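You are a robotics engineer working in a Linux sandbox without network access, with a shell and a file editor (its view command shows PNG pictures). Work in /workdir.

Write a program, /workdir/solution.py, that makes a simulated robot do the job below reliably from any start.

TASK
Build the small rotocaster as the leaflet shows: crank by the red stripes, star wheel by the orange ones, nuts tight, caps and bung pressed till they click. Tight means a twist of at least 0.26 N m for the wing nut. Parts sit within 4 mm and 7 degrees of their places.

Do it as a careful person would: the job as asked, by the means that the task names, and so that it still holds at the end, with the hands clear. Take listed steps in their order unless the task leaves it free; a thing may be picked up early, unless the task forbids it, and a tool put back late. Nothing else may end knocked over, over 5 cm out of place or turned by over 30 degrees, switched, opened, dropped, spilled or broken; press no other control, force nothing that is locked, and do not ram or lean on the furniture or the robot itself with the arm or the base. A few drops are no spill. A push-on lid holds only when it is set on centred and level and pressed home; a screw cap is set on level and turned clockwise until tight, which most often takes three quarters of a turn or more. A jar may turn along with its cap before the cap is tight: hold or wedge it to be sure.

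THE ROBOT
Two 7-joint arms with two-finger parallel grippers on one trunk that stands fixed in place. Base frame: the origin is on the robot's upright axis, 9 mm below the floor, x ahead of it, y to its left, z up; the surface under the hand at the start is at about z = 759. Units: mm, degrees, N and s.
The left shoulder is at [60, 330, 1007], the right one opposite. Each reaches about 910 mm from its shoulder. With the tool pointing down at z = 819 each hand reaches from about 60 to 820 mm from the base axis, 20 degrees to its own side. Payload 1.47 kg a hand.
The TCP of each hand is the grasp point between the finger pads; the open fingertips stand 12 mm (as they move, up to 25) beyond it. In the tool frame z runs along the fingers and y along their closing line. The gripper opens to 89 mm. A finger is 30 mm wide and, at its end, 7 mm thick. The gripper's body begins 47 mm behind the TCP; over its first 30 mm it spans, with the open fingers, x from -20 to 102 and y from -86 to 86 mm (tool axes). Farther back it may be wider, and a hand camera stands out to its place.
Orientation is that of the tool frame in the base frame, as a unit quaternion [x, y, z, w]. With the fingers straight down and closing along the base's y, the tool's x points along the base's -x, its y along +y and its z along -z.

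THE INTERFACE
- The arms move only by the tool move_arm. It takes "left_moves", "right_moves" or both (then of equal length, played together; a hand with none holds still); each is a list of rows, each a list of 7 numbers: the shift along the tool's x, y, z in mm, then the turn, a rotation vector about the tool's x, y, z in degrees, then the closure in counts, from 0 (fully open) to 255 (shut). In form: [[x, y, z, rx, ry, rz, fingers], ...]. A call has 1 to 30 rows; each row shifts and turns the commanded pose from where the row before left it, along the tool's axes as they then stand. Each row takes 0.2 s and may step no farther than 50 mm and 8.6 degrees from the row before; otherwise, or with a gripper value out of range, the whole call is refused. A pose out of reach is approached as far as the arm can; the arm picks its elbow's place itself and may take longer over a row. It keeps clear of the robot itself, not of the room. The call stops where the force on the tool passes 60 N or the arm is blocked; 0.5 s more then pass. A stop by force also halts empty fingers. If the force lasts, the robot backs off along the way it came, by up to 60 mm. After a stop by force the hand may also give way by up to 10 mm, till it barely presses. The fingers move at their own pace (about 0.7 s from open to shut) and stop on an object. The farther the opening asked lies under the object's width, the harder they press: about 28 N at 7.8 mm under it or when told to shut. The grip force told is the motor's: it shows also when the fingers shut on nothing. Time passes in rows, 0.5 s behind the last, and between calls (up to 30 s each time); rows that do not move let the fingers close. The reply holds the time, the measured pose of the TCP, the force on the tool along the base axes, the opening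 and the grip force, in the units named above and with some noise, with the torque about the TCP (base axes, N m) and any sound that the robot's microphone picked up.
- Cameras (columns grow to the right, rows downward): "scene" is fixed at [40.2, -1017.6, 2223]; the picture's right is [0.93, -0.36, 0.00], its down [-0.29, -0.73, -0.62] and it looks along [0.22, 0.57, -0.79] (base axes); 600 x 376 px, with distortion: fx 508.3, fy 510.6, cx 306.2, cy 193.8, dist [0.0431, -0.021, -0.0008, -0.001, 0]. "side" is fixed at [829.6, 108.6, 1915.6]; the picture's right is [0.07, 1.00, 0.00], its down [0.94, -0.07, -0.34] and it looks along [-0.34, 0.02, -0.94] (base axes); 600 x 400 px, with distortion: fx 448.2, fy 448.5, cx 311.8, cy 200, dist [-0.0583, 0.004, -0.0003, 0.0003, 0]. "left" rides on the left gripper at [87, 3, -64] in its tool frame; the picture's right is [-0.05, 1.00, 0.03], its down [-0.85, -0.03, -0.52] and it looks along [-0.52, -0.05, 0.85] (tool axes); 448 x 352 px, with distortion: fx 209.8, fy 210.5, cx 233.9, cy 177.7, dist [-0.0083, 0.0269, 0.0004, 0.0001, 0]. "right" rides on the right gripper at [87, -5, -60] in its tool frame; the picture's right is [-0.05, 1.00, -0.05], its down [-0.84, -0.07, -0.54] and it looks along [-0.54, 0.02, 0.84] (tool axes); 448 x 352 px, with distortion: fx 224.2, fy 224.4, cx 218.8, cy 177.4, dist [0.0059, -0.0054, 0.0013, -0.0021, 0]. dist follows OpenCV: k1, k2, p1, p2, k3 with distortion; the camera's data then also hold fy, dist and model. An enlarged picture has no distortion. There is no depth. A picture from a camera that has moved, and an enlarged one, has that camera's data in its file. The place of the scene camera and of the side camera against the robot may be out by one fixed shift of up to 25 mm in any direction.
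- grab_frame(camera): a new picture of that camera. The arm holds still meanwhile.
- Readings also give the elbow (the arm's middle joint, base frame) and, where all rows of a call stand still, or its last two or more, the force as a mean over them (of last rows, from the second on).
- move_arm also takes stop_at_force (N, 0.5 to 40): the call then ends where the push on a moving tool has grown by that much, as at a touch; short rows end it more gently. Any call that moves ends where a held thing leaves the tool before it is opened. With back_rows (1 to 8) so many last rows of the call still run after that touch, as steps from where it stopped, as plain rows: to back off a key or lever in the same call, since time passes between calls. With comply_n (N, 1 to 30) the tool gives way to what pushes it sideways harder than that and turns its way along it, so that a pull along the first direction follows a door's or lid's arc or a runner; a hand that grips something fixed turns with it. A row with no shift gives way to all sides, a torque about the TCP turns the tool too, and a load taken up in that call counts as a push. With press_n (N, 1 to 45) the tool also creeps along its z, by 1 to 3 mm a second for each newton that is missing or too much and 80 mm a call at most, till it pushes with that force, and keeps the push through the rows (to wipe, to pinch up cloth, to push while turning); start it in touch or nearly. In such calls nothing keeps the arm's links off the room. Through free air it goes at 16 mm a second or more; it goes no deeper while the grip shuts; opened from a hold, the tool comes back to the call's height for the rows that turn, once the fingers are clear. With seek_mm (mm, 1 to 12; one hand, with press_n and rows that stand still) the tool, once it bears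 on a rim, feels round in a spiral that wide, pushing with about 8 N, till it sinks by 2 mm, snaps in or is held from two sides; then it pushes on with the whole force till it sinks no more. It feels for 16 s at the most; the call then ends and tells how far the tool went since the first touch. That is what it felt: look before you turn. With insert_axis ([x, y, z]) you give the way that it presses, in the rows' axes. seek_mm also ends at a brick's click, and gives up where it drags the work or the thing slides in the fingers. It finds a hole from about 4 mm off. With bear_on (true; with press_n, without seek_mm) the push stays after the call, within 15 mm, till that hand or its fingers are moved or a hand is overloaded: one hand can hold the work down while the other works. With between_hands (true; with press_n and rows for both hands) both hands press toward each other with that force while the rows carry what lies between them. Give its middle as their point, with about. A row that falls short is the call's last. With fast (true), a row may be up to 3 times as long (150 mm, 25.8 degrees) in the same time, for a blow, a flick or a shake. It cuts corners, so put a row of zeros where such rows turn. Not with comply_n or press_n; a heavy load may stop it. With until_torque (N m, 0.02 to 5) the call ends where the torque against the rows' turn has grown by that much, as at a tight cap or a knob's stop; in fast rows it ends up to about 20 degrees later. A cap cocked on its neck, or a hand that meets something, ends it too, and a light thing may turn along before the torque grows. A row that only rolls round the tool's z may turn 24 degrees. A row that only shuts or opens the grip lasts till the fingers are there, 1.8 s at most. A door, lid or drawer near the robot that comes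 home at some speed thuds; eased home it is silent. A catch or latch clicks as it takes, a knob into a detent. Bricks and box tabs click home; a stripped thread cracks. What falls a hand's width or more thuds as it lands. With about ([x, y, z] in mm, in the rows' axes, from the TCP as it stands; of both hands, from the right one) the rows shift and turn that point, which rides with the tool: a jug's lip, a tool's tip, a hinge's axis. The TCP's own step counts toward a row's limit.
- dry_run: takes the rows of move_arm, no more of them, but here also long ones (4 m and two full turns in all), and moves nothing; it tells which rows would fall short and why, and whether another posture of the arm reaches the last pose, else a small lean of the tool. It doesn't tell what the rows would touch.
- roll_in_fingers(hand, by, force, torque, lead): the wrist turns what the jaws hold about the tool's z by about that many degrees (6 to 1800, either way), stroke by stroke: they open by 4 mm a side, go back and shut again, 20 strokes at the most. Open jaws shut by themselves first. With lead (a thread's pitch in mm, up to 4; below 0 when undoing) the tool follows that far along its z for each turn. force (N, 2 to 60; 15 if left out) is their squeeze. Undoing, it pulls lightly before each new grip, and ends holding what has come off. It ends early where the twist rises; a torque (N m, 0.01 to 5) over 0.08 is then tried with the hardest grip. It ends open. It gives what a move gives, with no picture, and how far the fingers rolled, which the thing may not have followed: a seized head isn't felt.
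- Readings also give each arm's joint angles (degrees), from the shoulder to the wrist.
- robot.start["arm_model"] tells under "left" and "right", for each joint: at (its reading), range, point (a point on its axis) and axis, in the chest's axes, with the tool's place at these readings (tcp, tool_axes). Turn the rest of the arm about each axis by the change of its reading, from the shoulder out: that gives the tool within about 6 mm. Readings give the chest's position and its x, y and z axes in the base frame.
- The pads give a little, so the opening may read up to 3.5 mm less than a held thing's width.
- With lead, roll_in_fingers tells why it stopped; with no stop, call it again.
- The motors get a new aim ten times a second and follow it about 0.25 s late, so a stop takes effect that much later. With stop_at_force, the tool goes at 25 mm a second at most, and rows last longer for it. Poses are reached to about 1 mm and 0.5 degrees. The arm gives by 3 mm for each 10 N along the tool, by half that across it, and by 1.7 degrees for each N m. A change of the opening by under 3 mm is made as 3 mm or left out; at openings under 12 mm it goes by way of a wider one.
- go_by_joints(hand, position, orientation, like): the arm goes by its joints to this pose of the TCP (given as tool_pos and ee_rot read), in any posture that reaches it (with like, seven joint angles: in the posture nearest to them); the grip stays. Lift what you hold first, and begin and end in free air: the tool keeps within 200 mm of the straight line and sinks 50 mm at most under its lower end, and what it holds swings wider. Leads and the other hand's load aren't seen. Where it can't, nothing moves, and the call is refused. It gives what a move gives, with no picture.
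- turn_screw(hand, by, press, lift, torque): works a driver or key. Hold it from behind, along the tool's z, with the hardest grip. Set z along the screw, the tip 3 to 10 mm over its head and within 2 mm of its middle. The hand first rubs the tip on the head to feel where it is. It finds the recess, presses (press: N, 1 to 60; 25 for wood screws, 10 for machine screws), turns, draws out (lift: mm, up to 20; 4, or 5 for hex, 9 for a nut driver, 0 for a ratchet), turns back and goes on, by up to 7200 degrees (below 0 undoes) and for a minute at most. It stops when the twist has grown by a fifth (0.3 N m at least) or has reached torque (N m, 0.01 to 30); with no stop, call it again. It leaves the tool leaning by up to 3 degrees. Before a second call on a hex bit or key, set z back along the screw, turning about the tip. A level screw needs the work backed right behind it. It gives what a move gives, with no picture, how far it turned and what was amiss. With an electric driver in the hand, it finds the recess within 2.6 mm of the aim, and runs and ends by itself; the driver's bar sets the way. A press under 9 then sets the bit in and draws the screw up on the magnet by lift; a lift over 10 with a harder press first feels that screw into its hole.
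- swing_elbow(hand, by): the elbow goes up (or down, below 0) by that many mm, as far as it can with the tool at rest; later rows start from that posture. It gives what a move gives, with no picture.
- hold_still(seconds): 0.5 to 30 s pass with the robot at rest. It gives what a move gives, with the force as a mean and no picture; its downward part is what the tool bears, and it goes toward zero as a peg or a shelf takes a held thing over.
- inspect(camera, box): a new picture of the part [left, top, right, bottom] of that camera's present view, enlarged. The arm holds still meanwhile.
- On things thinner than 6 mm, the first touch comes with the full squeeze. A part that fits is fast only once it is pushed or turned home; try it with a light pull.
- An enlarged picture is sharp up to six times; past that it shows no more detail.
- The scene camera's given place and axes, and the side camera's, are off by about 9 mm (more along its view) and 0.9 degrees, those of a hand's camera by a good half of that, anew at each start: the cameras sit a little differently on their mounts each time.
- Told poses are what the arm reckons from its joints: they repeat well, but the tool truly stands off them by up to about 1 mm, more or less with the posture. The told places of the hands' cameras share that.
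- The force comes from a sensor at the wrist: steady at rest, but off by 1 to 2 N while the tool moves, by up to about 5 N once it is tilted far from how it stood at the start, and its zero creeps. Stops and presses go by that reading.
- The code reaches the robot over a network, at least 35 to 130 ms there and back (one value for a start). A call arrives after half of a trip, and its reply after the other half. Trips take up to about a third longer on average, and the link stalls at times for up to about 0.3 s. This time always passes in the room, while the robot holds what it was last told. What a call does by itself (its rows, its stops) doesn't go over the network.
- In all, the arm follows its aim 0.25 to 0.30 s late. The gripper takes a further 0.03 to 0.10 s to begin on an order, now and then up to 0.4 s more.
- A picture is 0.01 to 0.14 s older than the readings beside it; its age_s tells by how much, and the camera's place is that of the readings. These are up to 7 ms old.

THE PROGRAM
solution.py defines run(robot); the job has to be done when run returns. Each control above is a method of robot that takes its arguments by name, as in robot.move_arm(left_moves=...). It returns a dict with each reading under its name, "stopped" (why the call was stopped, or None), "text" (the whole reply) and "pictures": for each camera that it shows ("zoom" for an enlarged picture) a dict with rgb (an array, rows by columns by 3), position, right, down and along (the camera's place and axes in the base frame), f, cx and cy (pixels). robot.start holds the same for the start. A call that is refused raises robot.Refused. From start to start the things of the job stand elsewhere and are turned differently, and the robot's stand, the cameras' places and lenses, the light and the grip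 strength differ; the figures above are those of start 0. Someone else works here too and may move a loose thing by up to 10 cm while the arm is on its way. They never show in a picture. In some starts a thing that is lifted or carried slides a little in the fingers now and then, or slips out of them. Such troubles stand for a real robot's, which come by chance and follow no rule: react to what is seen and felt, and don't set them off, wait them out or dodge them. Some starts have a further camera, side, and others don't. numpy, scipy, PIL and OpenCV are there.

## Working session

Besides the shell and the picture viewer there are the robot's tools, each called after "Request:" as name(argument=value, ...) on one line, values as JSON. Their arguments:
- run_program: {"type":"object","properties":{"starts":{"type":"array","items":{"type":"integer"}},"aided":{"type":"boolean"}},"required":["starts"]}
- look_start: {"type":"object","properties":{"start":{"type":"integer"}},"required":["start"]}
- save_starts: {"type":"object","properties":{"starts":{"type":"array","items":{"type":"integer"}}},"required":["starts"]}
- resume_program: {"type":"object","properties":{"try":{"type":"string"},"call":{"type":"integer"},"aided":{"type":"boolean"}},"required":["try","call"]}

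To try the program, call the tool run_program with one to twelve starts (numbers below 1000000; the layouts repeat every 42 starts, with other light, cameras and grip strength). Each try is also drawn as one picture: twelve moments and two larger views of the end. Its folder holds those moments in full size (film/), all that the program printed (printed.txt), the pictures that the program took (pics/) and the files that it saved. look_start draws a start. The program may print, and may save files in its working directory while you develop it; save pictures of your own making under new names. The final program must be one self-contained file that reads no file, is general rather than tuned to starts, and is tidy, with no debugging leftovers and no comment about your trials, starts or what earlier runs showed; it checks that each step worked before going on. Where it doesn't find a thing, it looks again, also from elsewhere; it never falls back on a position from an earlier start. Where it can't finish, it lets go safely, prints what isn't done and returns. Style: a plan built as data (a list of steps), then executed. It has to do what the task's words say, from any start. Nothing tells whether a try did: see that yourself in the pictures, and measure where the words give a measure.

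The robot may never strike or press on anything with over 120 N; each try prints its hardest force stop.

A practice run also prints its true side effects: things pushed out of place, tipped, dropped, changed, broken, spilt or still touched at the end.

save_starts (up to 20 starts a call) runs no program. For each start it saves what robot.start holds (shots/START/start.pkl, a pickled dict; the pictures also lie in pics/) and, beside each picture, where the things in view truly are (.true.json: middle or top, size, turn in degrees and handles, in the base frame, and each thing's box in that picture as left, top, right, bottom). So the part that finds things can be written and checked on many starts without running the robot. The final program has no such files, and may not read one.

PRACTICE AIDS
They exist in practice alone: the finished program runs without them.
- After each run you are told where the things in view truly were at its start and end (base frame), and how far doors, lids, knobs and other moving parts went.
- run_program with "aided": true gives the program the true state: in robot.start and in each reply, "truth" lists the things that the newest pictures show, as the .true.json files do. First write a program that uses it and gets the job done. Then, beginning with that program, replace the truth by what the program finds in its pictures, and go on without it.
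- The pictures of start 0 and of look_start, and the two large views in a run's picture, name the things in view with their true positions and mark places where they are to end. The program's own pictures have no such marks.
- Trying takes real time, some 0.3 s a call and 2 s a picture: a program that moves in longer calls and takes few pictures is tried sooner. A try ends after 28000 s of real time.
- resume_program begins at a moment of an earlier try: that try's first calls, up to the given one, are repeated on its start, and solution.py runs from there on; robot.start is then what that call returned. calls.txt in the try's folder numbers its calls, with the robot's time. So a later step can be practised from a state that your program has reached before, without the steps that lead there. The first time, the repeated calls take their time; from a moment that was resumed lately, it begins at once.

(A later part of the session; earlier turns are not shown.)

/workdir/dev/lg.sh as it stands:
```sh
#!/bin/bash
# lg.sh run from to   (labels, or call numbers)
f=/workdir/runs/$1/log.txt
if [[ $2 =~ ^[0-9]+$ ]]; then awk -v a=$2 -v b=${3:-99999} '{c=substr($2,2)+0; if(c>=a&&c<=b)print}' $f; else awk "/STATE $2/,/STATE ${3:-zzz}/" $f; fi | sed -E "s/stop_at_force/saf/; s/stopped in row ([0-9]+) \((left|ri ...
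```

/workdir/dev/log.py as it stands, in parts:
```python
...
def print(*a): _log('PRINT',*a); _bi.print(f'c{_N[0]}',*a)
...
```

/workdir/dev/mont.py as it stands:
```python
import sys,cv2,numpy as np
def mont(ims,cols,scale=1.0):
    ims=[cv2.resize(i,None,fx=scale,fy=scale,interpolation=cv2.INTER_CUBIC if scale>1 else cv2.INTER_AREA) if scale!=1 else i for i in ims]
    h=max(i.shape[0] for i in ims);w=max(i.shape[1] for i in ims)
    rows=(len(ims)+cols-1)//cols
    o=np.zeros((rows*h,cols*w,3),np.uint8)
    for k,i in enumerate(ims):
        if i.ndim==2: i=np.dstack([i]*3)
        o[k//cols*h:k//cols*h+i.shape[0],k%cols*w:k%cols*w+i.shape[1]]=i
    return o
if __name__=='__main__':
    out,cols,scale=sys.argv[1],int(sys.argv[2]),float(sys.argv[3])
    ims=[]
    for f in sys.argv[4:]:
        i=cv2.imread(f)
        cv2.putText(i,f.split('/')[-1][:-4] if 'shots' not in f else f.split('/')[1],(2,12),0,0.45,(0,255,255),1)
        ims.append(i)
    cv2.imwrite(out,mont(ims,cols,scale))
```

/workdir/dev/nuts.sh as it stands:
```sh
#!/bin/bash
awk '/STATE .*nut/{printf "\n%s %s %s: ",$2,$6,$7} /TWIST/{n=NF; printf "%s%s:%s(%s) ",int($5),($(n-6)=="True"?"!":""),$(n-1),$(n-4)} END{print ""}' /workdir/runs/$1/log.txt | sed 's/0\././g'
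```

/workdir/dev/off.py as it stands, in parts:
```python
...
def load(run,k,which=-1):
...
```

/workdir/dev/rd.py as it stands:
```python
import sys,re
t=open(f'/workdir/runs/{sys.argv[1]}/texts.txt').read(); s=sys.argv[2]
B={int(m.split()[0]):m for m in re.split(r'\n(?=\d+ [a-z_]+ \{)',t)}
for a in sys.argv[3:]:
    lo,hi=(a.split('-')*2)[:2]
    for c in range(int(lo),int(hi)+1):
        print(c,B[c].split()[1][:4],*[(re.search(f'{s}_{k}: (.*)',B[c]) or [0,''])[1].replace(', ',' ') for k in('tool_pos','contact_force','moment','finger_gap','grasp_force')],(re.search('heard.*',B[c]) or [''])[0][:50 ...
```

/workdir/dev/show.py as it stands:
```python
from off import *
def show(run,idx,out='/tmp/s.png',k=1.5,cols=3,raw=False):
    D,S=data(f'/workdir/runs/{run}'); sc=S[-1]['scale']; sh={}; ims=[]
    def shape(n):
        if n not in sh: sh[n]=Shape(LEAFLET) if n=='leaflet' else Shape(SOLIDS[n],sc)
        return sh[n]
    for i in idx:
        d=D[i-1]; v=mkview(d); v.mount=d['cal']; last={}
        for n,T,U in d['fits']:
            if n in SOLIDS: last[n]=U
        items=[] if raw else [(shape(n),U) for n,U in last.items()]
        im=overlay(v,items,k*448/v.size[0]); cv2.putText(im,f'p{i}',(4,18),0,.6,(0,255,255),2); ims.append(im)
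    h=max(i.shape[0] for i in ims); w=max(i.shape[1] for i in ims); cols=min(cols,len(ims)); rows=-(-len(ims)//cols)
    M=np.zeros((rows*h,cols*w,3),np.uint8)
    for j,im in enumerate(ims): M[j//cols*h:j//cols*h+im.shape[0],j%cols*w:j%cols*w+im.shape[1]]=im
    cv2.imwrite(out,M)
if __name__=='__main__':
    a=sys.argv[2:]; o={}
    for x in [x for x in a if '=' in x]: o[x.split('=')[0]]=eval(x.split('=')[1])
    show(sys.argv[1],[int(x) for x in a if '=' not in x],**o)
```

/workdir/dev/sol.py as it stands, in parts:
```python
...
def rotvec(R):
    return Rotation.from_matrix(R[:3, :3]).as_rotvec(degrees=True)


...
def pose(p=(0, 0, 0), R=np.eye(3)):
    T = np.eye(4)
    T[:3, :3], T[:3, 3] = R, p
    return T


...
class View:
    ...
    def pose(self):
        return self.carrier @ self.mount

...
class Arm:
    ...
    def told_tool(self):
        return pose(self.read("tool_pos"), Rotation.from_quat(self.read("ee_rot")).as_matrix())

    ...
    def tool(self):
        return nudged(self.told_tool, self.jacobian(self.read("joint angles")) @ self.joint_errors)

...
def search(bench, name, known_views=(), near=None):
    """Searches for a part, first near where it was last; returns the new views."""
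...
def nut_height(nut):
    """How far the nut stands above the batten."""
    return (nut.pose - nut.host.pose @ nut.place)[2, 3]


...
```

View /workdir/runs/040_start66/film.png

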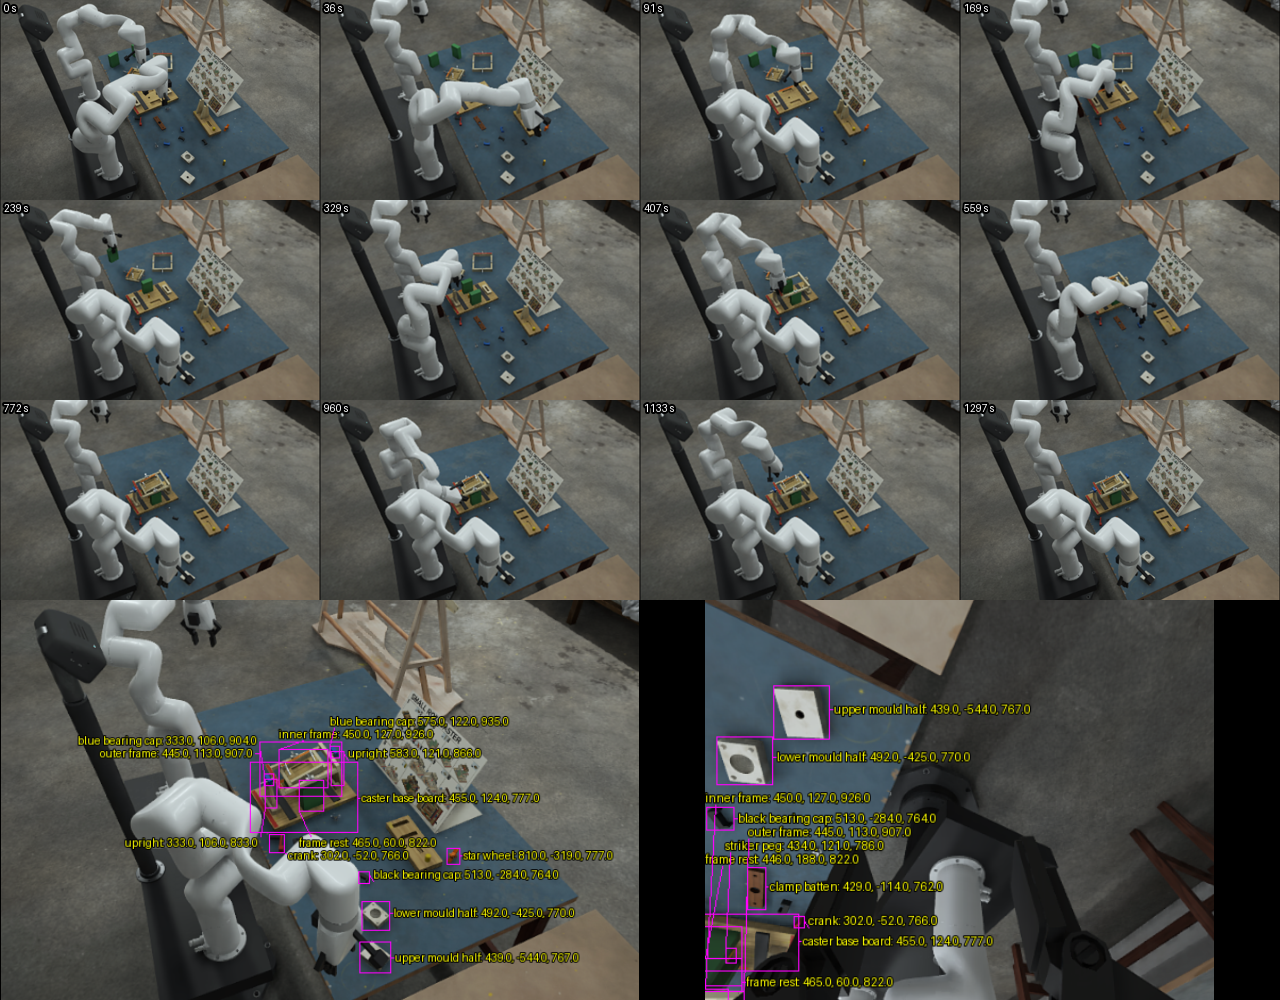

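```bash
cd /workdir; dev/lg.sh 040_start72 1040 1215 | cut -c1-200 | grep -v go_b | head -120
```

```text
[c1046 p174] hand wing nut [. -.1 .2] [. .2 -.1] sup .89
[c1047 p175] sight inner frame [.7 -1.2 -.] [. . -.1] sup .83
[c1051 p176] hand wing nut [-.2 .1 .1] [. . -.1] sup .9
[c1051 p176] host inner frame [.3 -.1 -.5] [. -. -.] sup .88
[c1056 p176] l {saf: 3} TOUCH [548.7 65.4 1004.2] F [1.9 .2 .2] M [. .28 .02] g 3.4
[c1057 p176] l {p3} [548.6 65.3 1003.5] F [1.3 .4 2.5] M [-.02 .31 .01] g 3.4
[c1058 p176] l {p1} [548.7 65.4 1003.7] F [2. .1 .8] M [. .28 .01] g 3.4
[c1060 p176] l {saf: 3} TOUCH [548.6 65.4 1003.8] F [1.8 .3 .3] M [. .28 .02] g 3.4
[c1061 p176] l {p3} [548.7 65.2 1003.4] F [1.2 .5 2.6] M [-.01 .3 .01] g 3.4
[c1061 p176] SHORT 11.95
[c1062 p176] l {p1} [548.7 65.3 1003.6] F [1.9 .1 .9] M [. .29 .02] g 3.4
[c1065 p177] hand wing nut [. . .] [-. .1 -.1] sup .9
[c1065 p177] host inner frame [.3 -. -.4] [. . .] sup .87
[c1070 p177] l {saf: 3} TOUCH [548.8 64.9 1004.4] F [1.9 . -.2] M [.01 .28 .02] g 3.4
[c1071 p177] l {p3} [548.7 64.9 1003.6] F [2.4 -1. 2.6] M [-.07 .29 .03] g 3.4
[c1072 p177] l {p1} [548.8 64.8 1003.5] F [1.9 -.1 2.2] M [-.03 .29 .02] g 3.4
[c1074 p177] l {saf: 3} TOUCH [548.7 64.6 1003.8] F [1.9 .4 .4] M [-.03 .32 .01] g 3.4
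[c1075 p177] l {p3} [549. 64.5 1003.3] F [1.3 .7 3.] M [-.06 .36 .01] g 3.4
[c1075 p177] SHORT 11.88
[c1076 p177] l {p1} [549. 64.6 1003.6] F [2. .4 .9] M [-.03 .31 .01] g 3.4
[c1079 p178] hand wing nut [-. -. .] [-. -. -.1] sup .89
[c1079 p178] host inner frame [.1 -. -.5] [. -. .] sup .86
[c1081 p178] l {saf: 3} TOUCH [548.8 66.2 1004.] F [1.8 . .4] M [. .28 .01] g 3.4
[c1082 p178] l {p3} [549. 65.9 1003.3] F [.8 .5 3.6] M [. .35 -.01] g 3.4
[c1083 p178] l {p1} [549.1 66. 1003.7] F [2. .3 1.3] M [-.02 .31 .01] g 3.4
[c1085 p178] l {saf: 3} TOUCH [548.9 66. 1003.6] F [2. .3 .7] M [.01 .31 .02] g 3.4
[c1086 p178] l {p3} [549. 65.7 1003.2] F [1.3 .6 2.6] M [-.02 .33 .01] g 3.4
[c1086 p178] SHORT 11.61
[c1087 p178] l {p1} [549. 65.8 1003.4] F [2.1 .2 .9] M [. .28 .02] g 3.4
[c1090 p179] hand wing nut [. -. -.] [-.1 -. -.1] sup .91
[c1090 p179] host inner frame [.4 -.1 -.4] [. . .] sup .84
[c1092 p179] l {saf: 3} TOUCH [548. 63.7 1003.6] F [2. .6 1.1] M [. .27 .02] g 3.4
[c1093 p179] l {p3} [548. 63.5 1003.3] F [1.5 .5 2.8] M [-.01 .29 .01] g 3.4
[c1093 p179] SHORT 11.85
[c1094 p179] l {p1} [548. 63.6 1003.7] F [1.9 .3 1.2] M [-.01 .26 .01] g 3.4
[c1097 p180] hand wing nut [-. . .] [-. . -.1] sup .88
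[c1097 p180] host inner frame [.4 -.2 -.2] [. -. .1] sup .91
[c1101 p180] l {saf: 3} TOUCH [548.8 64.5 1004.2] F [1.9 . .6] M [. .28 .02] g 3.4
[c1102 p180] l {p3} [548.8 64.4 1003.5] F [1.9 -.6 2.4] M [-.06 .27 .01] g 3.4
[c1103 p180] l {p1} [548.9 64.3 1003.8] F [2. -.1 1.1] M [-.02 .27 .02] g 3.4
[c1105 p180] l {saf: 3} TOUCH [549. 64.5 1003.6] F [1.9 .3 1.3] M [. .29 .02] g 3.4
[c1106 p180] l {p3} [549.1 64.1 1003.1] F [1.5 .4 2.8] M [-.03 .3 .02] g 3.4
[c1106 p180] SHORT 11.75
[c1107 p180] l {p1} [549.1 64.2 1003.6] F [2. .2 1.4] M [.02 .28 .02] g 3.4
[c1110 p181] hand wing nut [-.1 -. .1] [. -.1 -.1] sup .91
[c1110 p181] host inner frame [.4 -.1 -.4] [. -. .] sup .86
[c1113 p181] l {saf: 3} TOUCH [547.5 65.1 1003.8] F [2.1 .2 1.2] M [-.02 .32 .01] g 3.4
[c1114 p181] l {p3} [547.4 64.7 1002.8] F [1.5 .5 3.] M [-.02 .35 .01] g 3.4
[c1115 p181] l {p1} [547.6 64.9 1003.4] F [2.2 .4 1.3] M [-.03 .31 .02] g 3.4
[c1117 p181] l {saf: 3} TOUCH [547.6 64.8 1003.3] F [2.1 .5 1.5] M [-.02 .3 .01] g 3.4
[c1118 p181] l {p3} [547.7 64.5 1002.8] F [1.6 .7 3.1] M [-.03 .35 .01] g 3.4
[c1118 p181] SHORT 11.25
[c1119 p181] l {p1} [547.5 64.7 1003.5] F [2.2 .5 1.5] M [-.02 .32 .02] g 3.4
[c1122 p182] hand wing nut [-. . .] [-. -.1 -.] sup .87
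[c1122 p182] host inner frame [.5 -.2 -.3] [. -. .1] sup .89
[c1126 p182] l {saf: 3} TOUCH [548.8 66.3 1003.4] F [2.1 .1 1.5] M [. .34 .01] g 3.4
[c1127 p182] l {p3} [548.7 66.1 1002.7] F [2. -.3 2.7] M [-.04 .32 .01] g 3.4
[c1128 p182] l {p1} [548.7 66.2 1003.2] F [2.3 . 1.6] M [-.02 .33 .01] g 3.4
[c1130 p182] l {saf: 3} TOUCH [548.6 66.1 1003.5] F [2.1 .1 1.4] M [.01 .33 .01] g 3.4
[c1131 p182] l {p3} [548.5 65.5 1002.4] F [1.8 .2 2.6] M [-.01 .33 .] g 3.4
[c1131 p182] SHORT 10.83
[c1132 p182] l {p1} [548.6 65.8 1003.3] F [2.2 .3 1.5] M [. .32 .02] g 3.4
[c1135 p183] hand wing nut [-. -. .] [-. -. .1] sup .93
[c1135 p183] host inner frame [.5 -.1 -.2] [. -. .1] sup .86
[c1137 p183] l {saf: 3} TOUCH [547.6 62.6 1003.4] F [1.9 .3 2.] M [-.02 .33 .01] g 3.4
[c1138 p183] l {p3} [547.7 62.4 1002.7] F [1.8 .4 3.] M [-.04 .33 .] g 3.4
[c1139 p183] l {p1} [547.6 62.5 1003.7] F [2.1 .4 1.2] M [-.02 .29 .02] g 3.4
[c1141 p183] l {saf: 3} TOUCH [547.5 62.4 1003.3] F [2. .3 1.8] M [. .29 .02] g 3.4
[c1142 p183] l {p3} [547.6 62.2 1002.6] F [1.6 .3 2.9] M [-.02 .29 .01] g 3.4
[c1142 p183] SHORT 11.16
[c1143 p183] l {p1} [547.8 62.4 1003.4] F [1.9 .4 1.7] M [. .27 .01] g 3.4
[c1146 p184] hand wing nut [. -. -.1] [-. .1 -.] sup .9
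[c1146 p184] host inner frame [.5 -.3 -.2] [. -. .1] sup .94
[c1148 p184] l {saf: 3} TOUCH [549.4 65. 1003.2] F [1.9 .3 1.7] M [-.05 .31 .01] g 3.4
[c1149 p184] l {p3} [549.4 65. 1002.4] F [1.6 .3 3.] M [-.04 .31 .01] g 3.4
[c1150 p184] l {p1} [549.6 65.2 1003.3] F [2.3 .4 1.3] M [-.03 .31 .02] g 3.4
[c1152 p184] l {saf: 3} TOUCH [549.8 64.7 1002.8] F [1.8 1. 2.2] M [-.04 .31 .01] g 3.4
[c1153 p184] l {p3} [549.4 64.7 1002.3] F [1.7 .8 3.2] M [-.07 .32 .01] g 3.4
[c1153 p184] SHORT 10.97
[c1154 p184] l {p1} [549.6 65. 1003.1] F [2.2 .5 1.4] M [-.02 .3 .01] g 3.4
[c1157 p185] hand wing nut [-. .1 .] [-. -. .] sup .88
[c1157 p185] host inner frame [.4 -.2 -.6] [. -. .1] sup .87
[c1159 p185] l {saf: 3} TOUCH [547.7 63.8 1003.] F [1.8 .3 1.7] M [-.03 .3 .02] g 3.4
[c1160 p185] l {p3} [547.6 63.7 1002.2] F [1.8 .3 2.9] M [-.05 .33 .01] g 3.4
[c1161 p185] l {p1} [547.7 63.8 1003.2] F [2.1 .3 1.3] M [-.02 .32 .01] g 3.4
[c1163 p185] l {saf: 3} TOUCH [547.7 63.7 1002.8] F [2. .5 2.] M [-.04 .32 .02] g 3.4
[c1164 p185] l {p3} [547.5 63.6 1002.5] F [1.9 .6 3.3] M [-.07 .33 .02] g 3.4
[c1164 p185] SHORT 10.69
[c1165 p185] l {p1} [547.5 63.7 1003.2] F [2.2 .6 1.4] M [-.06 .33 .02] g 3.4
[c1168 p186] hand wing nut [-. -. -.] [. .1 -.] sup .9
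[c1168 p186] host inner frame [.4 -.3 -.6] [. -. .1] sup .92
[c1172 p186] l {saf: 3} TOUCH [547.3 65.5 1003.1] F [1.7 .2 1.5] M [-.05 .28 .02] g 3.4
[c1173 p186] l {p3} [548. 65.5 1002.2] F [.4 -.2 2.8] M [-.08 .35 .] g 3.4
[c1174 p186] l {p1} [547.6 65.9 1002.9] F [1.9 .1 1.4] M [-.08 .29 .01] g 3.4
[c1176 p186] l {saf: 3} TOUCH [547.6 65.8 1002.7] F [2. .5 1.7] M [-.06 .32 .] g 3.4
[c1177 p186] l {p3} [547.8 65.6 1002.1] F [1.5 .5 3.1] M [-.07 .33 .] g 3.4
[c1177 p186] SHORT 10.33
[c1178 p186] l {p1} [547.6 66. 1002.9] F [2.1 .4 1.3] M [-.04 .3 .01] g 3.4
[c1181 p187] hand wing nut [. . -.] [-. -. -.] sup .92
[c1181 p187] host inner frame [.4 -.3 -.4] [. -. .1] sup .88
[c1186 p187] l {saf: 3} TOUCH [549.2 63.7 1003.] F [2.1 .2 1.7] M [-.05 .34 .01] g 3.4
[c1187 p187] l {p3} [549.2 63.7 1002.4] F [1.9 .2 2.9] M [-.06 .33 .02] g 3.4
[c1187 p187] SHORT 10.86
[c1188 p187] l {p1} [549. 63.9 1003.3] F [2. .4 1.2] M [-.05 .3 .01] g 3.4
[c1190 p187] PRINT second wing nut: the wing nut wont go in
[c1192 p187] set_down [365. -120. 758.]
[c1195 p188] hand wing nut [.4 . 2.5] [.3 .7 -.1] sup .92
[c1198 p188] l {saf: 2.5} TOUCH [365.1 -120.6 792.3] F [2. . .3] M [-.06 .29 .] g 3.4
[c1203 p188] (state)
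[c1210 p191] take wing nut left .76 [0, 0] w 3.43 [365. -121. 763.]
[c1214 p192] sight wing nut [.5 -.4 -.] [. -. .8] sup .84
```

```bash
cd /workdir; dev/lg.sh 040_start70 645 662 | cut -c1-330; dev/nuts.sh 040 | cut -c1-200
```

```text
[c650 p116] host outer frame [1. .1 -.3] [. . .] sup .88
[c650 p116] CHECK 1 True [.9 .1 -.1 3.9 -.6 -.8]
[c650 p116] == STATE star wheel
[c650 p116] take star wheel right 3.38 [15, 15] w 44.03 [800. -396. 780.]
[c652 p116] go_b r
[c653 p116] PRINT star wheel: the right arm was held up on its way
[c655 p116] (state)
[c655 p116] take star wheel right 5.38 [15, 15] w 44.03 [800. -396. 780.]
[c657 p117] sight star wheel [-.8 .1 -.2] [-. -. .] sup .83awk: fatal: cannot open file `/workdir/runs/040/log.txt' for reading: No such file or directory
```

```bash
cd /workdir; dev/lg.sh 040_start72 940 1040 | cut -c1-170 | grep -v go_b | tail -62; cd dev; python3 show.py 040_start72 172 175 176 k=1 cols=3
```

```text
[c942 p170] l {saf: 3} TOUCH [562.7 173.5 997.9] F [2.5 .4 -.2] M [-.09 .37 .01] g 3.4
[c943 p170] l {p3} [563.2 173.1 997.8] F [1.2 1. 2.5] M [-.1 .39 -.01] g 3.4
[c943 p170] SHORT 6.38
[c944 p170] l {p1} [563.2 173.1 997.8] F [1.9 .5 1.9] M [-.09 .35 -.01] g 3.4
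[c946 p171] hand wing nut [. .1 -.] [-.1 -. -.] sup .94
[c946 p171] host inner frame [-.1 -1.2 -.9] [. . -.1] sup .76
[c946 p171] (state)
[c947 p171] l {p3, until_torque: .25} [564.5 172.9 997.5] F [1.1 .2 2.8] M [. .36 .05] g 3.4
[c953 p171] l {p3, until_torque: .25} [564.6 172.7 999.5] F [-.2 .5 3.8] M [.01 .4 .05] g 3.4
[c959 p171] l {p3, until_torque: .25} [564.7 172.4 999.8] F [2. .9 3.3] M [.05 .47 .05] g 3.4
[c965 p171] l {p3, until_torque: .25} [564.6 172.6 999.3] F [1.2 .2 2.6] M [.02 .37 .05] g 3.4
[c971 p171] l {p3, until_torque: .25} [564.6 172.8 998.] F [.9 .1 2.8] M [.03 .39 .04] g 3.4
[c977 p171] l {p3, until_torque: .25} [564.5 172.5 997.9] F [.3 .6 4.3] M [.03 .41 .04] g 3.4
[c983 p171] l {p3, until_torque: .25} [564.4 172.2 997.5] F [1. .2 3.1] M [.05 .4 .03] g 3.4
[c989 p171] l {p3, until_torque: .25} [564.3 172.6 997.2] F [.1 .2 4.2] M [.03 .39 .04] g 3.4
[c995 p171] l {p3, until_torque: .25} [564.6 172.7 996.8] F [.6 . 3.2] M [.06 .35 .03] g 3.4
[c1001 p171] l {p3, until_torque: .25} [564.8 172.5 995.6] F [.7 .5 3.] M [.03 .38 .03] g 3.4
[c1007 p171] l {p3, until_torque: .25} [564.6 172.6 995.3] F [3.1 .1 2.6] M [.08 .37 .04] g 3.4
[c1013 p171] l {p3, until_torque: .25} [564.4 172.4 994.8] F [.2 .7 4.7] M [.03 .43 .04] g 3.4
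[c1019 p171] l {p3, until_torque: .25} [564.8 172.4 994.7] F [-.1 .9 4.6] M [. .4 .04] g 3.4
[c1025 p171] l {p3, until_torque: .25} stopped in row 19 (left hand): the torque grew by the amount asked; the commanded pose is now the measured one [564.7 172.8 994.8] 
[c1025 p171] TWIST 3101.61 8 {until_torque: .25} True h 3.23 yaw -130.71 -.1 3.4
[c1026 p171] l {p3, until_torque: .25} stopped in row 3 (left hand): the torque grew by the amount asked; the commanded pose is now the measured one [564.7 172.9 994.8] F
[c1026 p171] TWIST 732.51 8 {until_torque: .25} True h 3.22 yaw -137.54 -.13 3.4
[c1027 p171] l {p3, until_torque: .25} stopped in row 3 (left hand): the torque grew by the amount asked; the commanded pose is now the measured one [564.6 173. 994.6] F 
[c1027 p171] TWIST 725.61 8 {until_torque: .25} True h 3.2 yaw -143.16 -.12 3.4
[c1027 p171] TWIST 0 8 {} False h 3.2 yaw -143.16 -.12 3.4
[c1032 p172] host inner frame [-.5 -1.5 .1] [-. . -.1] sup .89
[c1032 p172] CHECK 1 True [-. .4 . -.5 .2 -.]
[c1032 p172] == STATE second wing nut
[c1032 p172] take wing nut left .76 [0, 0] w 3.43 [364. 41. 763.]
[c1036 p173] sight wing nut [-1.4 -.2 .] [. -. 1.] sup .8
```

View /tmp/s.png

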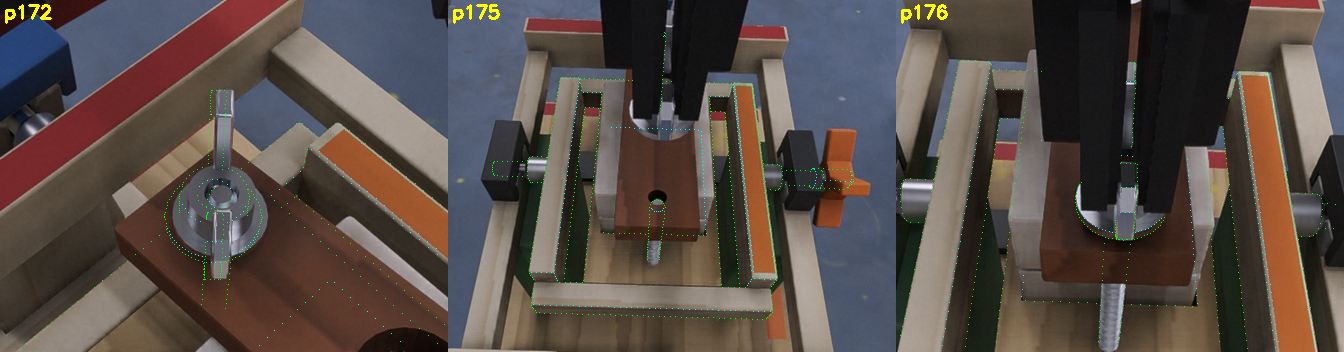

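```bash
cd /workdir; dev/lg.sh 040_start72 870 946 | cut -c1-170 | grep -v go_b | grep -E "sight|host|hand|SHORT|CHECK|STATE|TOUCH" | tail -32; cd dev; python3 show.py 040_start72 166 167 169 170 171 172 k=1 cols=3
```

```text
[c873 p159] host lower mould [-.2 -.1 .2] [-.1 -. .3] sup .76
[c873 p159] CHECK 1 True [-. .1 .5 .2 -.2 -.1]
[c873 p159] == STATE batten
[c880 p160] sight batten [.2 -. .] [. . -.1] sup .95
[c891 p161] hand batten [-.1 .1 .2] [. -.2 .] sup .88
[c892 p162] sight inner frame [-.7 -.2 -.] [. . -.1] sup .76
[c896 p163] hand batten [-.1 -.1 .1] [. -. -.] sup .92
[c896 p163] host inner frame [-.2 .1 .] [. -. .] sup .74
[c899 p163] l {saf: 3} TOUCH [555.5 120.7 971.7] F [2.1 -.2 -.1] M [. .32 .01] g 34.6
[c900 p163] SHORT .76
[c903 p164] hand batten [. . -.1] [. -. -.] sup .92
[c903 p164] host inner frame [-.6 -.3 -.5] [. . .1] sup .72
[c909 p165] host inner frame [.2 -.2 .1] [. . .] sup .76
[c909 p165] CHECK 1 True [-.2 -.6 1.4 -.2 .4 -.1]
[c909 p165] == STATE first wing nut
[c913 p166] sight wing nut [-.1 -.6 -.] [-. -. .9] sup .89
[c922 p167] hand wing nut [-. -.2 .1] [. -.2 -.2] sup .9
[c923 p168] sight inner frame [.9 -.2 -.] [. . .] sup .81
[c927 p169] hand wing nut [-.1 .1 .] [-. -.1 -.1] sup .89
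[c927 p169] host inner frame [.1 . -.4] [. -. .] sup .91
[c932 p169] l {saf: 3} TOUCH [563.2 173.1 1000.5] F [1.3 .1 -.7] M [.02 .29 .01] g 3.4
[c933 p169] SHORT 8.85
[c937 p170] hand wing nut [. . -.] [-.1 -.1 -.1] sup .89
[c937 p170] host inner frame [.4 -.8 -.2] [. -. .1] sup .89
[c942 p170] l {saf: 3} TOUCH [562.7 173.5 997.9] F [2.5 .4 -.2] M [-.09 .37 .01] g 3.4
[c943 p170] SHORT 6.38
[c946 p171] hand wing nut [. .1 -.] [-.1 -. -.] sup .94
[c946 p171] host inner frame [-.1 -1.2 -.9] [. . -.1] sup .76
```

View /tmp/s.png

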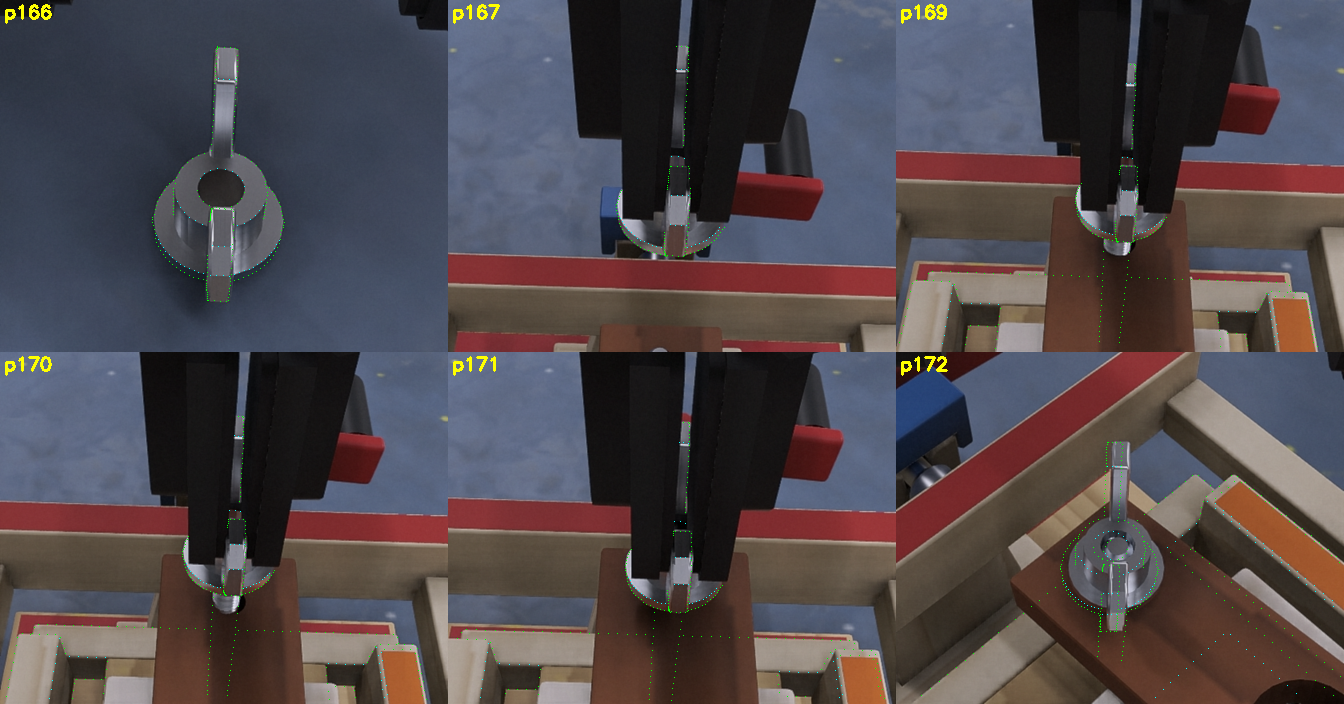

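```bash
cd /workdir; cat > dev/tmp.py <<'E'
from off import *
b,V=load(40,72,946)
arm=b.arms[0]
n=b.placed['first wing nut']
print(b.scale, n.pose[:3,3], (n.host.pose@n.place)[:3,3], n.host.pose[:3,3], n.place[:3,3], nut_height(n), arm.tool[:3,3], arm.told_tool[:3,3], arm.hold[:3,3])
for l,t in b.placed.items(): print(l,t.pose[:3,3],rotvec(t.pose))
E
cd dev; python3 tmp.py; cd ..; grep -n "SHORT\|TWIST" dev/log.py; for r in runs/040* runs/037*; do echo -n "$r "; awk '/STATE first wing nut/{f=1} f&&/SHORT/{s=$NF} f&&/TWIST/{n++; if(n==1) printf "short %s h0 %.1f | ", s, $4/360+1.2; if(n<=2) printf "%s %s h %s; ", $4,$8,$10} /STATE second wing nut/{exit}' $r/log.txt; echo; done
```

```text
1.072387003246918 [563.71 172.45 962.38] [562.28 173.48 952.57] [554.73 120.18 888.66] [53.83 -0.   63.91] 9.815573982284718 [563.07 173.13 998.79] [563.3 173.2 999.1] [-0.19  0.09 38.33]
board [554.89 121.04 751.6 ] [ 0.   -0.   81.86]
peg [557.76 144.63 759.11] [ -0.    -0.   171.85]
orange-side rest [626.79 110.25 761.26] [ 0.   -0.   81.86]
plain-side rest [482.3  131.23 761.26] [ 0.   -0.   81.86]
red-side upright [574.44 259.04 761.26] [ -0.    -0.   171.92]
plain-side upright [535.08 -15.98 761.26] [ -0.    0.  171.2]
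outer frame [553.08 118.92 888.65] [ 0.    0.   81.99]
inner frame [554.73 120.18 888.66] [ 0.    0.   81.94]
red-side upright's cap [574.06 258.11 905.49] [ -0.    -0.   171.92]
plain-side upright's cap [535.55 -16.21 905.49] [-0.  -0.  -8.8]
orange-side frame cap [635.9  107.77 904.53] [ 0.    0.   81.99]
plain-side frame cap [469.98 130.11 904.53] [ -0.     0.   -98.01]
crank [575.23 272.71 907.96] [ 0.    0.   81.99]
star wheel [660.39 105.01 907.96] [ -0.     0.   -98.06]
lower mould [555.05 119.56 895.09] [ -0.     0.   -97.81]
upper mould [555.13 119.57 918.47] [ -0.     0.   -97.81]
batten [555.2  119.9  941.85] [ 0.    0.   81.94]
first wing nut [563.71 172.45 962.38] [-0.33 -0.38 81.64]
57:    r=f(*a); _log('  SHORT',r); return r
60:    r=f(b,nut,by,pace,**k); a=b.active; _log(' TWIST',by,pace,k,r,'h',nut_height(nut),'yaw',heading(a.tool[:3,0]),a.twist,a.gap); return r
runs/040_start62 short 6.76 h0 1.2 | TWIST 0.25} h h; TWIST False h 1.2; 
runs/040_start63 short 6.78 h0 1.2 | TWIST 0.25} h h; TWIST False h 1.2; 
runs/040_start64 short 5.21 h0 1.2 | TWIST 0.25} h h; TWIST False h 1.2; 
runs/040_start65 short 6.32 h0 1.2 | TWIST 0.25} h h; TWIST False h 1.19; 
runs/040_start66 
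runs/040_start67 short 5.62 h0 1.2 | TWIST 0.25} h h; TWIST False h 1.19; 
runs/040_start68 short 7.31 h0 1.2 | TWIST 0.25} h h; TWIST False h 1.21; 
runs/040_start69 short 4.94 h0 1.2 | TWIST 0.25} h h; TWIST False h 1.2; 
runs/040_start70 short 6.21 h0 1.2 | TWIST 0.25} h h; TWIST False h 1.2; 
runs/040_start71 short 5.74 h0 1.2 | TWIST 0.25} h h; TWIST False h 1.23; 
runs/040_start72 short 6.38 h0 1.2 | TWIST 0.25} h h; TWIST 0.25} h h; 
runs/040_start73 
runs/037_start20 short 6.53 h0 1.2 | TWIST 0.25} h h; TWIST False h 1.2; 
runs/037_start21 short 6.68 h0 1.2 | TWIST 0.25} h h; TWIST False h 1.2; 
runs/037_start22 short 5.57 h0 1.2 | TWIST 0.25} h h; TWIST False h 1.2; 
runs/037_start23 short 6.87 h0 1.2 | TWIST 0.25} h h; TWIST False h 1.18; 
runs/037_start24 short 5.26 h0 1.2 | TWIST 0.25} h h; TWIST False h 1.19; 
runs/037_start25 short 5.34 h0 1.2 | TWIST 0.25} h h; TWIST False h 1.2; 
runs/037_start26 short 6.41 h0 1.2 | TWIST 0.25} h h; TWIST False h 1.21; 
runs/037_start27 short 5.7 h0 1.2 | TWIST 0.25} h h; TWIST False h 1.2; 
runs/037_start28 short 5.77 h0 1.2 | TWIST 0.25} h h; TWIST False h 1.2; 
runs/037_start29 short 6.24 h0 1.2 | TWIST 0.25} h h; TWIST False h 1.21; 
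runs/037_start30 
runs/037_start31 
```

```bash
cd /workdir; python3 dev/rd.py 040_start72 left 941-949; for r in runs/040* runs/037* runs/034*; do echo -n "${r:5} "; awk '/STATE .* wing nut/{f=1;n=0} f&&/SHORT/{s=$NF} f&&/TWIST/{n++; if(n==1&&s!="") {printf "short %s h0 %.1f | ", s, $5/360+1.2; s=""}} ' $r/log.txt; echo; done
```

```text
941 move [562.9 173.4 1004.8] [1.7 -0.1 -0.8] [0.0 0.27 0.01] 3.4 25.8 
942 move [562.7 173.5 997.9] [2.5 0.4 -0.2] [-0.09 0.37 0.01] 3.4 25.9 
943 move [563.2 173.1 997.8] [1.2 1.0 2.5] [-0.1 0.39 -0.01] 3.4 24.8 
944 move [563.2 173.1 997.8] [1.9 0.5 1.9] [-0.09 0.35 -0.01] 3.4 25.2 
945 move [563.3 173.2 999.1] [2.0 1.4 -1.2] [-0.07 0.4 0.0] 3.4 25.7 
946 insp      
947 move [564.5 172.9 997.5] [1.1 0.2 2.8] [0.0 0.36 0.05] 3.4 25.8 
948 move [564.6 172.7 997.6] [0.2 1.6 1.8] [0.05 0.35 -0.02] 3.4 25.9 
949 move [564.8 172.4 996.2] [1.8 -0.1 -0.4] [0.02 0.29 0.01] 49.8 0.1 
040_start62 short 6.76 h0 7.1 | short 6.56 h0 7.1 | 
040_start63 short 6.78 h0 7.2 | short 6.75 h0 7.5 | 
040_start64 short 5.21 h0 6.2 | short 5.68 h0 5.9 | 
040_start65 short 6.32 h0 6.8 | short 6.17 h0 6.6 | 
040_start66 
040_start67 short 5.62 h0 5.4 | short 5.5 h0 5.7 | 
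040_start68 short 7.31 h0 8.0 | short 6.57 h0 7.5 | 
040_start69 short 4.94 h0 5.6 | short 4.64 h0 5.8 | 
040_start70 short 6.21 h0 6.6 | short 6.16 h0 6.6 | 
040_start71 short 5.74 h0 6.2 | short 6.05 h0 6.2 | 
040_start72 short 6.38 h0 9.8 | 
040_start73 
037_start20 short 6.53 h0 7.0 | short 6.33 h0 6.7 | 
037_start21 short 6.68 h0 7.3 | short 6.82 h0 7.3 | 
037_start22 short 5.57 h0 5.6 | short 5.14 h0 5.8 | 
037_start23 short 6.87 h0 7.1 | short 6.45 h0 6.5 | 
037_start24 short 5.26 h0 5.6 | short 5.36 h0 5.3 | 
037_start25 short 5.34 h0 5.6 | short 5.18 h0 5.9 | 
037_start26 short 6.41 h0 7.1 | short 6.53 h0 7.2 | 
037_start27 short 5.7 h0 5.5 | short 5.64 h0 5.5 | 
037_start28 short 5.77 h0 6.8 | short 6.12 h0 6.5 | 
037_start29 short 6.24 h0 6.8 | short 6.15 h0 6.5 | 
037_start30 
037_start31 
034_start100 
034_start102 short 6.99 h0 6.7 | short 6.38 h0 6.9 | 
034_start103 short 6.62 h0 7.4 | short 7.06 h0 8.4 | 
034_start85 short 5.1 h0 5.9 | short 5.35 h0 6.1 | 
034_start87 
034_start89 short 6.31 h0 6.6 | short 6.46 h0 6.7 | 
034_start95 short 5.62 h0 6.0 | short 5.26 h0 5.6 | 
034_start96 short 5.62 h0 7.1 | short 5.77 h0 6.5 | 
034_start97 short 5.64 h0 5.9 | short 5.32 h0 5.6 | 
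034_start99 short 7.06 h0 7.3 | short 6.54 h0 6.9 | 
```

```bash
cd /workdir; cat > dev/nh.py <<'E'
import re,glob,sys
for r in sorted(sum([glob.glob(f'/workdir/runs/{a}*') for a in sys.argv[1:]],[])):
    cur=None; H={}; s=None; seq=[]
    for l in open(r+'/log.txt'):
        m=re.search(r'== STATE (.*)',l)
        if m: cur=m[1]; seq.append([cur,None,None])
        if not cur or 'nut' not in cur: continue
        m=re.search(r'SHORT (\S+)',l)
        if m: s=float(m[1])
        m=re.search(r'TWIST (\S+) .* h (\S+) yaw \S+ (\S+)',l)
        if m:
            if cur not in H: H[cur]=s-(float(m[1])/360+1.2)
            if float(m[1])>0: seq[-1][1:]=round(float(m[2])+H[cur],1),m[3]
    print(r[14:],*[f"{c[0]}:{h}/{t}" for c,h,t in seq if h is not None])
E
python3 dev/nh.py 034 037 040
```

```text
034_start100
034_start102 f:1.5/0.02 s:0.2/0.14 f:0.0/0.44 s:-0.2/0.42 f:0.6/0.61
034_start103 f:0.5/0.04 s:0.0/0.13 f:-0.5/0.39 s:-1.5/0.39 f:-0.7/0.52
034_start85 f:0.4/0.03 s:0.0/0.16 f:-1.1/0.4 s:-1.0/0.42 f:-0.5/0.52
034_start87
034_start89 f:0.9/0.02 s:-0.2/0.13 f:-0.4/0.41 s:-0.2/0.42 f:0.0/0.49
034_start95 f:0.9/0.04 s:0.1/0.17 f:-0.1/0.4 s:-0.4/0.42 f:0.1/0.66
034_start96 f:-0.3/0.05 s:-0.5/0.12 f:-1.8/0.43 s:-0.9/0.4 f:-1.1/0.59
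034_start97 f:0.9/0.02 s:0.2/0.14 f:-0.1/0.45 s:0.5/0.45 f:-0.0/0.66
034_start99 f:0.9/0.03 s:0.2/0.16 f:-0.1/0.48 s:0.3/0.43 f:-0.1/0.5
037_start20 f:0.8/0.02 s:0.3/0.13 f:-0.3/0.41 s:-0.6/0.41 f:-0.4/0.72
037_start21 f:0.6/0.03 s:0.1/0.13 f:-0.7/0.44 s:-0.6/0.42 f:-0.2/0.41
037_start22 f:1.2/0.01 s:-0.4/0.16 f:-0.2/0.6 s:-0.4/0.47 f:-0.0/0.7
037_start23 f:0.9/0.02 s:-0.4/0.14 f:-0.2/0.42 s:-0.2/0.41 f:-0.0/0.53
037_start24 f:0.9/0.02 s:-0.3/0.12 f:0.2/0.41 s:-0.1/0.4 f:-0.3/0.5
037_start25 f:0.9/0.02 s:-0.0/0.12 f:-0.1/0.73 s:-0.9/0.43 f:0.4/0.67
037_start26 f:0.5/0.03 s:-0.1/0.12 f:-0.7/0.48 s:-0.3/0.4 f:-0.7/0.6
037_start27 f:1.4/0.02 s:0.5/0.13 f:0.2/0.43 s:0.2/0.44 f:0.2/0.6
037_start28 f:0.2/0.05 s:0.2/0.12 f:-0.8/0.47 s:-0.6/0.42 f:-0.7/0.51
037_start29 f:0.6/0.02 s:0.2/0.12 f:-0.9/0.44 s:0.1/0.44 f:-0.6/0.47
037_start30
037_start31
040_start62 f:0.9/0.04 s:0.5/0.15 f:-0.2/0.42 s:-0.5/0.44 f:-0.3/0.67
040_start63 f:0.8/0.02 s:0.0/0.15 f:-0.9/0.73 s:-0.9/0.4 f:-0.5/0.73
040_start64 f:0.2/0.01 s:0.3/0.13 f:-1.2/0.4 s:0.2/0.4 f:-1.0/0.59
040_start65 f:0.8/0.03 s:-0.6/0.13 f:-0.8/0.44 s:-0.5/0.39 f:-0.1/0.47
040_start66
040_start67 f:1.5/0.02 s:0.3/0.12 f:0.4/0.39 s:-0.2/0.41 f:0.5/0.53
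040_start68 f:0.5/0.03 s:0.2/0.13 f:-0.3/0.64 s:-0.8/0.42 f:-0.5/0.66
040_start69 f:0.5/0.01 s:-0.5/0.15 f:-0.4/0.4 s:-1.3/0.43 f:-0.7/0.54
040_start70 f:0.8/0.03 s:0.3/0.12 f:-0.7/0.46 s:-0.2/0.4 f:-0.4/0.63
040_start71 f:0.7/0.03 s:0.0/0.15 f:-0.9/0.43 s:-0.2/0.42 f:-0.5/0.62
040_start72 f:-0.2/-0.12
040_start73
```

```bash
cd /workdir; dev/lg.sh 040_start73 crank | cut -c1-190 | grep -v "go_b\|cand\|exam" | head -60; grep -A14 "^653\b" runs/040_start70/texts.txt | grep -v left_; grep -A24 "^652\b" runs/040_start70/texts.txt | grep -v left_
```

```text
[c675 p142] == STATE crank
[c675 p142] PRINT crank: no crank lies so that it can be taken
[c677 p142] (state)
[c691 p148] PRINT crank: no crank lies so that it can be taken
[c693 p148] (state)
[c712 p157] PRINT crank: no crank lies so that it can be taken
[c714 p157] (state)
[c727 p163] PRINT crank: no crank lies so that it can be taken
[c729 p163] (state)
[c862 p224] PRINT crank: no crank lies so that it can be taken
[c864 p224] (state)
[c912 p247] PRINT crank: no crank lies so that it can be taken
[c914 p247] (state)
[c956 p267] PRINT crank: no crank lies so that it can be taken
[c958 p267] (state)
[c1000 p287] PRINT crank: no crank lies so that it can be taken
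[c1002 p287] (state)
[c1044 p307] PRINT crank: no crank lies so that it can be taken
[c1046 p307] (state)
[c1102 p333] PRINT crank: no crank lies so that it can be taken
[c1104 p333] (state)
[c1105 p333] PRINT Not done: crank, star wheel, lower mould, upper mould, batten, first wing nut, second wing nut, bung
[c1105 p333] == STATE end
[c1105 p333] PRINT real 2380 cpu 496 pics 333
653 move_arm {} 
 clock: 1009.2
right_tool_pos: [804.4, -401.2, 851.7]
right_ee_rot: [0.988, -0.079, 0.13, 0.011]
right_contact_force: [-0.6, 0.3, -0.1]
right_moment: [-0.05, -0.08, 0.0]
right_finger_gap: 74.2
652 go_by_joints {'hand': 'right', 'position': [705.4653751746413, -292.09636484257857, 1047.3268771223852], 'like': [3.847681360582528, 23.888519836323688, -0.10340913217323236, 76.02380154830809, -0.6830475394298098, 67.1357854040478, 10.332378046030243], 'orientation': [0.9920088452666677, -0.057080661258321765, 0.1122942986988692, -0.007087982980681133]} 
 clock: 1005.8
right_tool_pos: [705.3, -289.4, 1047.0]
right_ee_rot: [0.992, -0.058, 0.112, -0.007]
right_contact_force: [-0.5, -0.1, -0.4]
right_moment: [0.02, -0.08, 0.01]
right_finger_gap: 74.2
right_grasp_force: 0.0
right_joint angles: [4.3, 23.9, -0.7, 76.0, -0.5, 67.2, 10.6]
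right_elbow: [226.1, -318.0, 1254.0]
chest position: [0.1, 0.1, 1007.0]
chest axes: [[1.0, 0.0, 0.0], [0.0, 1.0, 0.0], [0.0, 0.0, 1.0]]
653 move_arm {} 
 clock: 1009.2
```

```bash
cd /workdir; cat dev/fuzz.py; awk '{print}' /tmp/fuzz.txt | grep -i "haul" | cut -c1-200
```

```text
from pl import *
L=pickle.load(open('layouts.pkl','rb'))
def apart(t,others,gap):
    h=cv2.convexHull(np.float32((t.corners+gap*unit((t.corners-t.middle)*[1,1,0]))[:,:2]))
    return all(cv2.intersectConvexConvex(h,cv2.convexHull(np.float32(o.corners[:,:2])))[0]<=0 for o in others)
for seed in range(int(sys.argv[1]),int(sys.argv[2])):
    rnd=np.random.default_rng(seed); b=load(*L[seed%32],'peg')[0]; B=b.placed['board']
    d=np.array([np.clip(B.pose[0,3]+rnd.uniform(-40,50),390,640)-B.pose[0,3],np.clip(B.pose[1,3]+rnd.uniform(-70,70),-140,220)-B.pose[1,3],0]); d=np.round(d/5)*5
    for t in b.things: t.pose=shifted(t.pose,d)
    b.bare=np.roll(b.bare,(int(d[0]/5),int(d[1]/5)),(0,1))
    for t in b.things:
        if t.name in('leaflet','rack') or ground_under(b,t.middle) in b.named('rack'): continue
        T=t.pose
        for _ in range(30):
            m=t.middle; t.pose=pose(m+rnd.normal(0,12*(t is not B),3)*[1,1,0],turn(Z*rnd.uniform(0,360)))@shifted(T,-m)
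            if apart(t,b.present(t),22): break
            t.pose=T
    o=[]; t0=time.time(); head=f"{seed} {B.pose[:2,3].round()} {heading(B.pose[:3,0]):.0f}"
    for s in make_plan(*b.caps):
        if s.label in b.placed: continue
        for _ in range(4):
            if not beyond_reach(b,s): break
            end=B.pose@pose(R=turn(Z*180*(B.pose[0,0]>0)))
            try: easiest(b,hooks(b,end),HOOK_GAP,run_up=80); o.append('haul'); b.shift(B,shifted(B.pose,end[:3,0]*33))
            except Trouble: o.append('NOHAUL'); break
        r,t=plan(b,s.label,False)
        t=t or [t for t in b.named(s.part) if not t.host][0]
        if not r or len(r)>2 or max(p.cost for p in r)>30: o.append(f"{s.label}:"+('>'.join(f'{p.cost:.0f}' for p in r) or f'NONE{t.middle[:2].round()}{Planner(b,t).can_take()}'))
        t.pose,t.host,t.place=goal_of(b,s),b.placed[s.host],b.sized(s.at); b.placed[s.label]=t
        if r: b.active=r[-1].arm
    print(head,round(time.time()-t0),*o,flush=True)
17 [ 638. -117.] -6 145 red-side upright's cap:2>27>5 haul
21 [600.  10.] 151 91 plain-side upright's cap:2>28>5 haul
31 [639. -40.] 0 42 haul
45 [631.  64.] -74 26 haul
63 [634.  90.] -5 36 haul
77 [641.  64.] 7 130 red-side upright's cap:2>26>6 haul
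93 [616.  26.] 10 123 red-side upright's cap:2>26>5 haul
95 [634.  80.] 136 91 orange-side frame cap:2>27>1 haul
```

```bash
cd /workdir; grep -n "STATE\|saf: 30\|stop_at_force': 30\|PRINT" runs/040_start73/log.txt | cut -c1-170 | head -24; grep -n "stop_at_force': 30" runs/040_start73/texts.txt | cut -c1-100; grep -A22 "^653\b" runs/040_start70/texts.txt | tail -10
```

```text
35:[318s c65 p26] == STATE peg
59:[362s c102 p33] == STATE orange-side rest
66:[375s c115 p34] PRINT orange-side rest: the rest has slipped out of the fingers
105:[456s c184 p47] == STATE plain-side rest
114:[470s c198 p50] PRINT plain-side rest: the rest has slipped out of the fingers
175:[685s c314 p83] == STATE red-side upright
193:[748s c348 p89] == STATE plain-side upright
211:[802s c380 p95] == STATE outer frame
218:[817s c391 p96] PRINT outer frame: the outer frame has slipped out of the fingers
246:[911s c436 p108] == STATE inner frame
265:[982s c468 p114] == STATE red-side upright's cap
293:[1056s c518 p121] == STATE plain-side upright's cap
323:[1141s c571 p128] == STATE orange-side frame cap
353:[1213s c619 p135] == STATE plain-side frame cap
384:[1308s c675 p142] == STATE crank
385:[1310s c675 p142] PRINT crank: no crank lies so that it can be taken
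395:[1340s c691 p148] PRINT crank: no crank lies so that it can be taken
410:[1468s c712 p157] PRINT crank: no crank lies so that it can be taken
420:[1517s c727 p163] PRINT crank: no crank lies so that it can be taken
503:[1900s c862 p224] PRINT crank: no crank lies so that it can be taken
534:[2009s c912 p247] PRINT crank: no crank lies so that it can be taken
561:[2082s c956 p267] PRINT crank: no crank lies so that it can be taken
588:[2153s c1000 p287] PRINT crank: no crank lies so that it can be taken
615:[2223s c1044 p307] PRINT crank: no crank lies so that it can be taken
3589:223 move_arm {'stop_at_force': 30} 
3891:241 move_arm {'stop_at_force': 30} 
right_moment: [-0.05, -0.08, 0.0]
right_finger_gap: 74.2
right_grasp_force: 0.0
right_joint angles: [-3.9, 53.4, -2.2, 60.8, 0.7, 50.9, 3.7]
right_elbow: [325.9, -349.9, 1140.0]
right joints allow a turn about the tool's z of: [190.0, -200.0]
chest position: [0.1, 0.1, 1007.0]
chest axes: [[1.0, 0.0, 0.0], [0.0, 1.0, 0.0], [0.0, 0.0, 1.0]]
654 move_arm {} 
 clock: 1010.6
```

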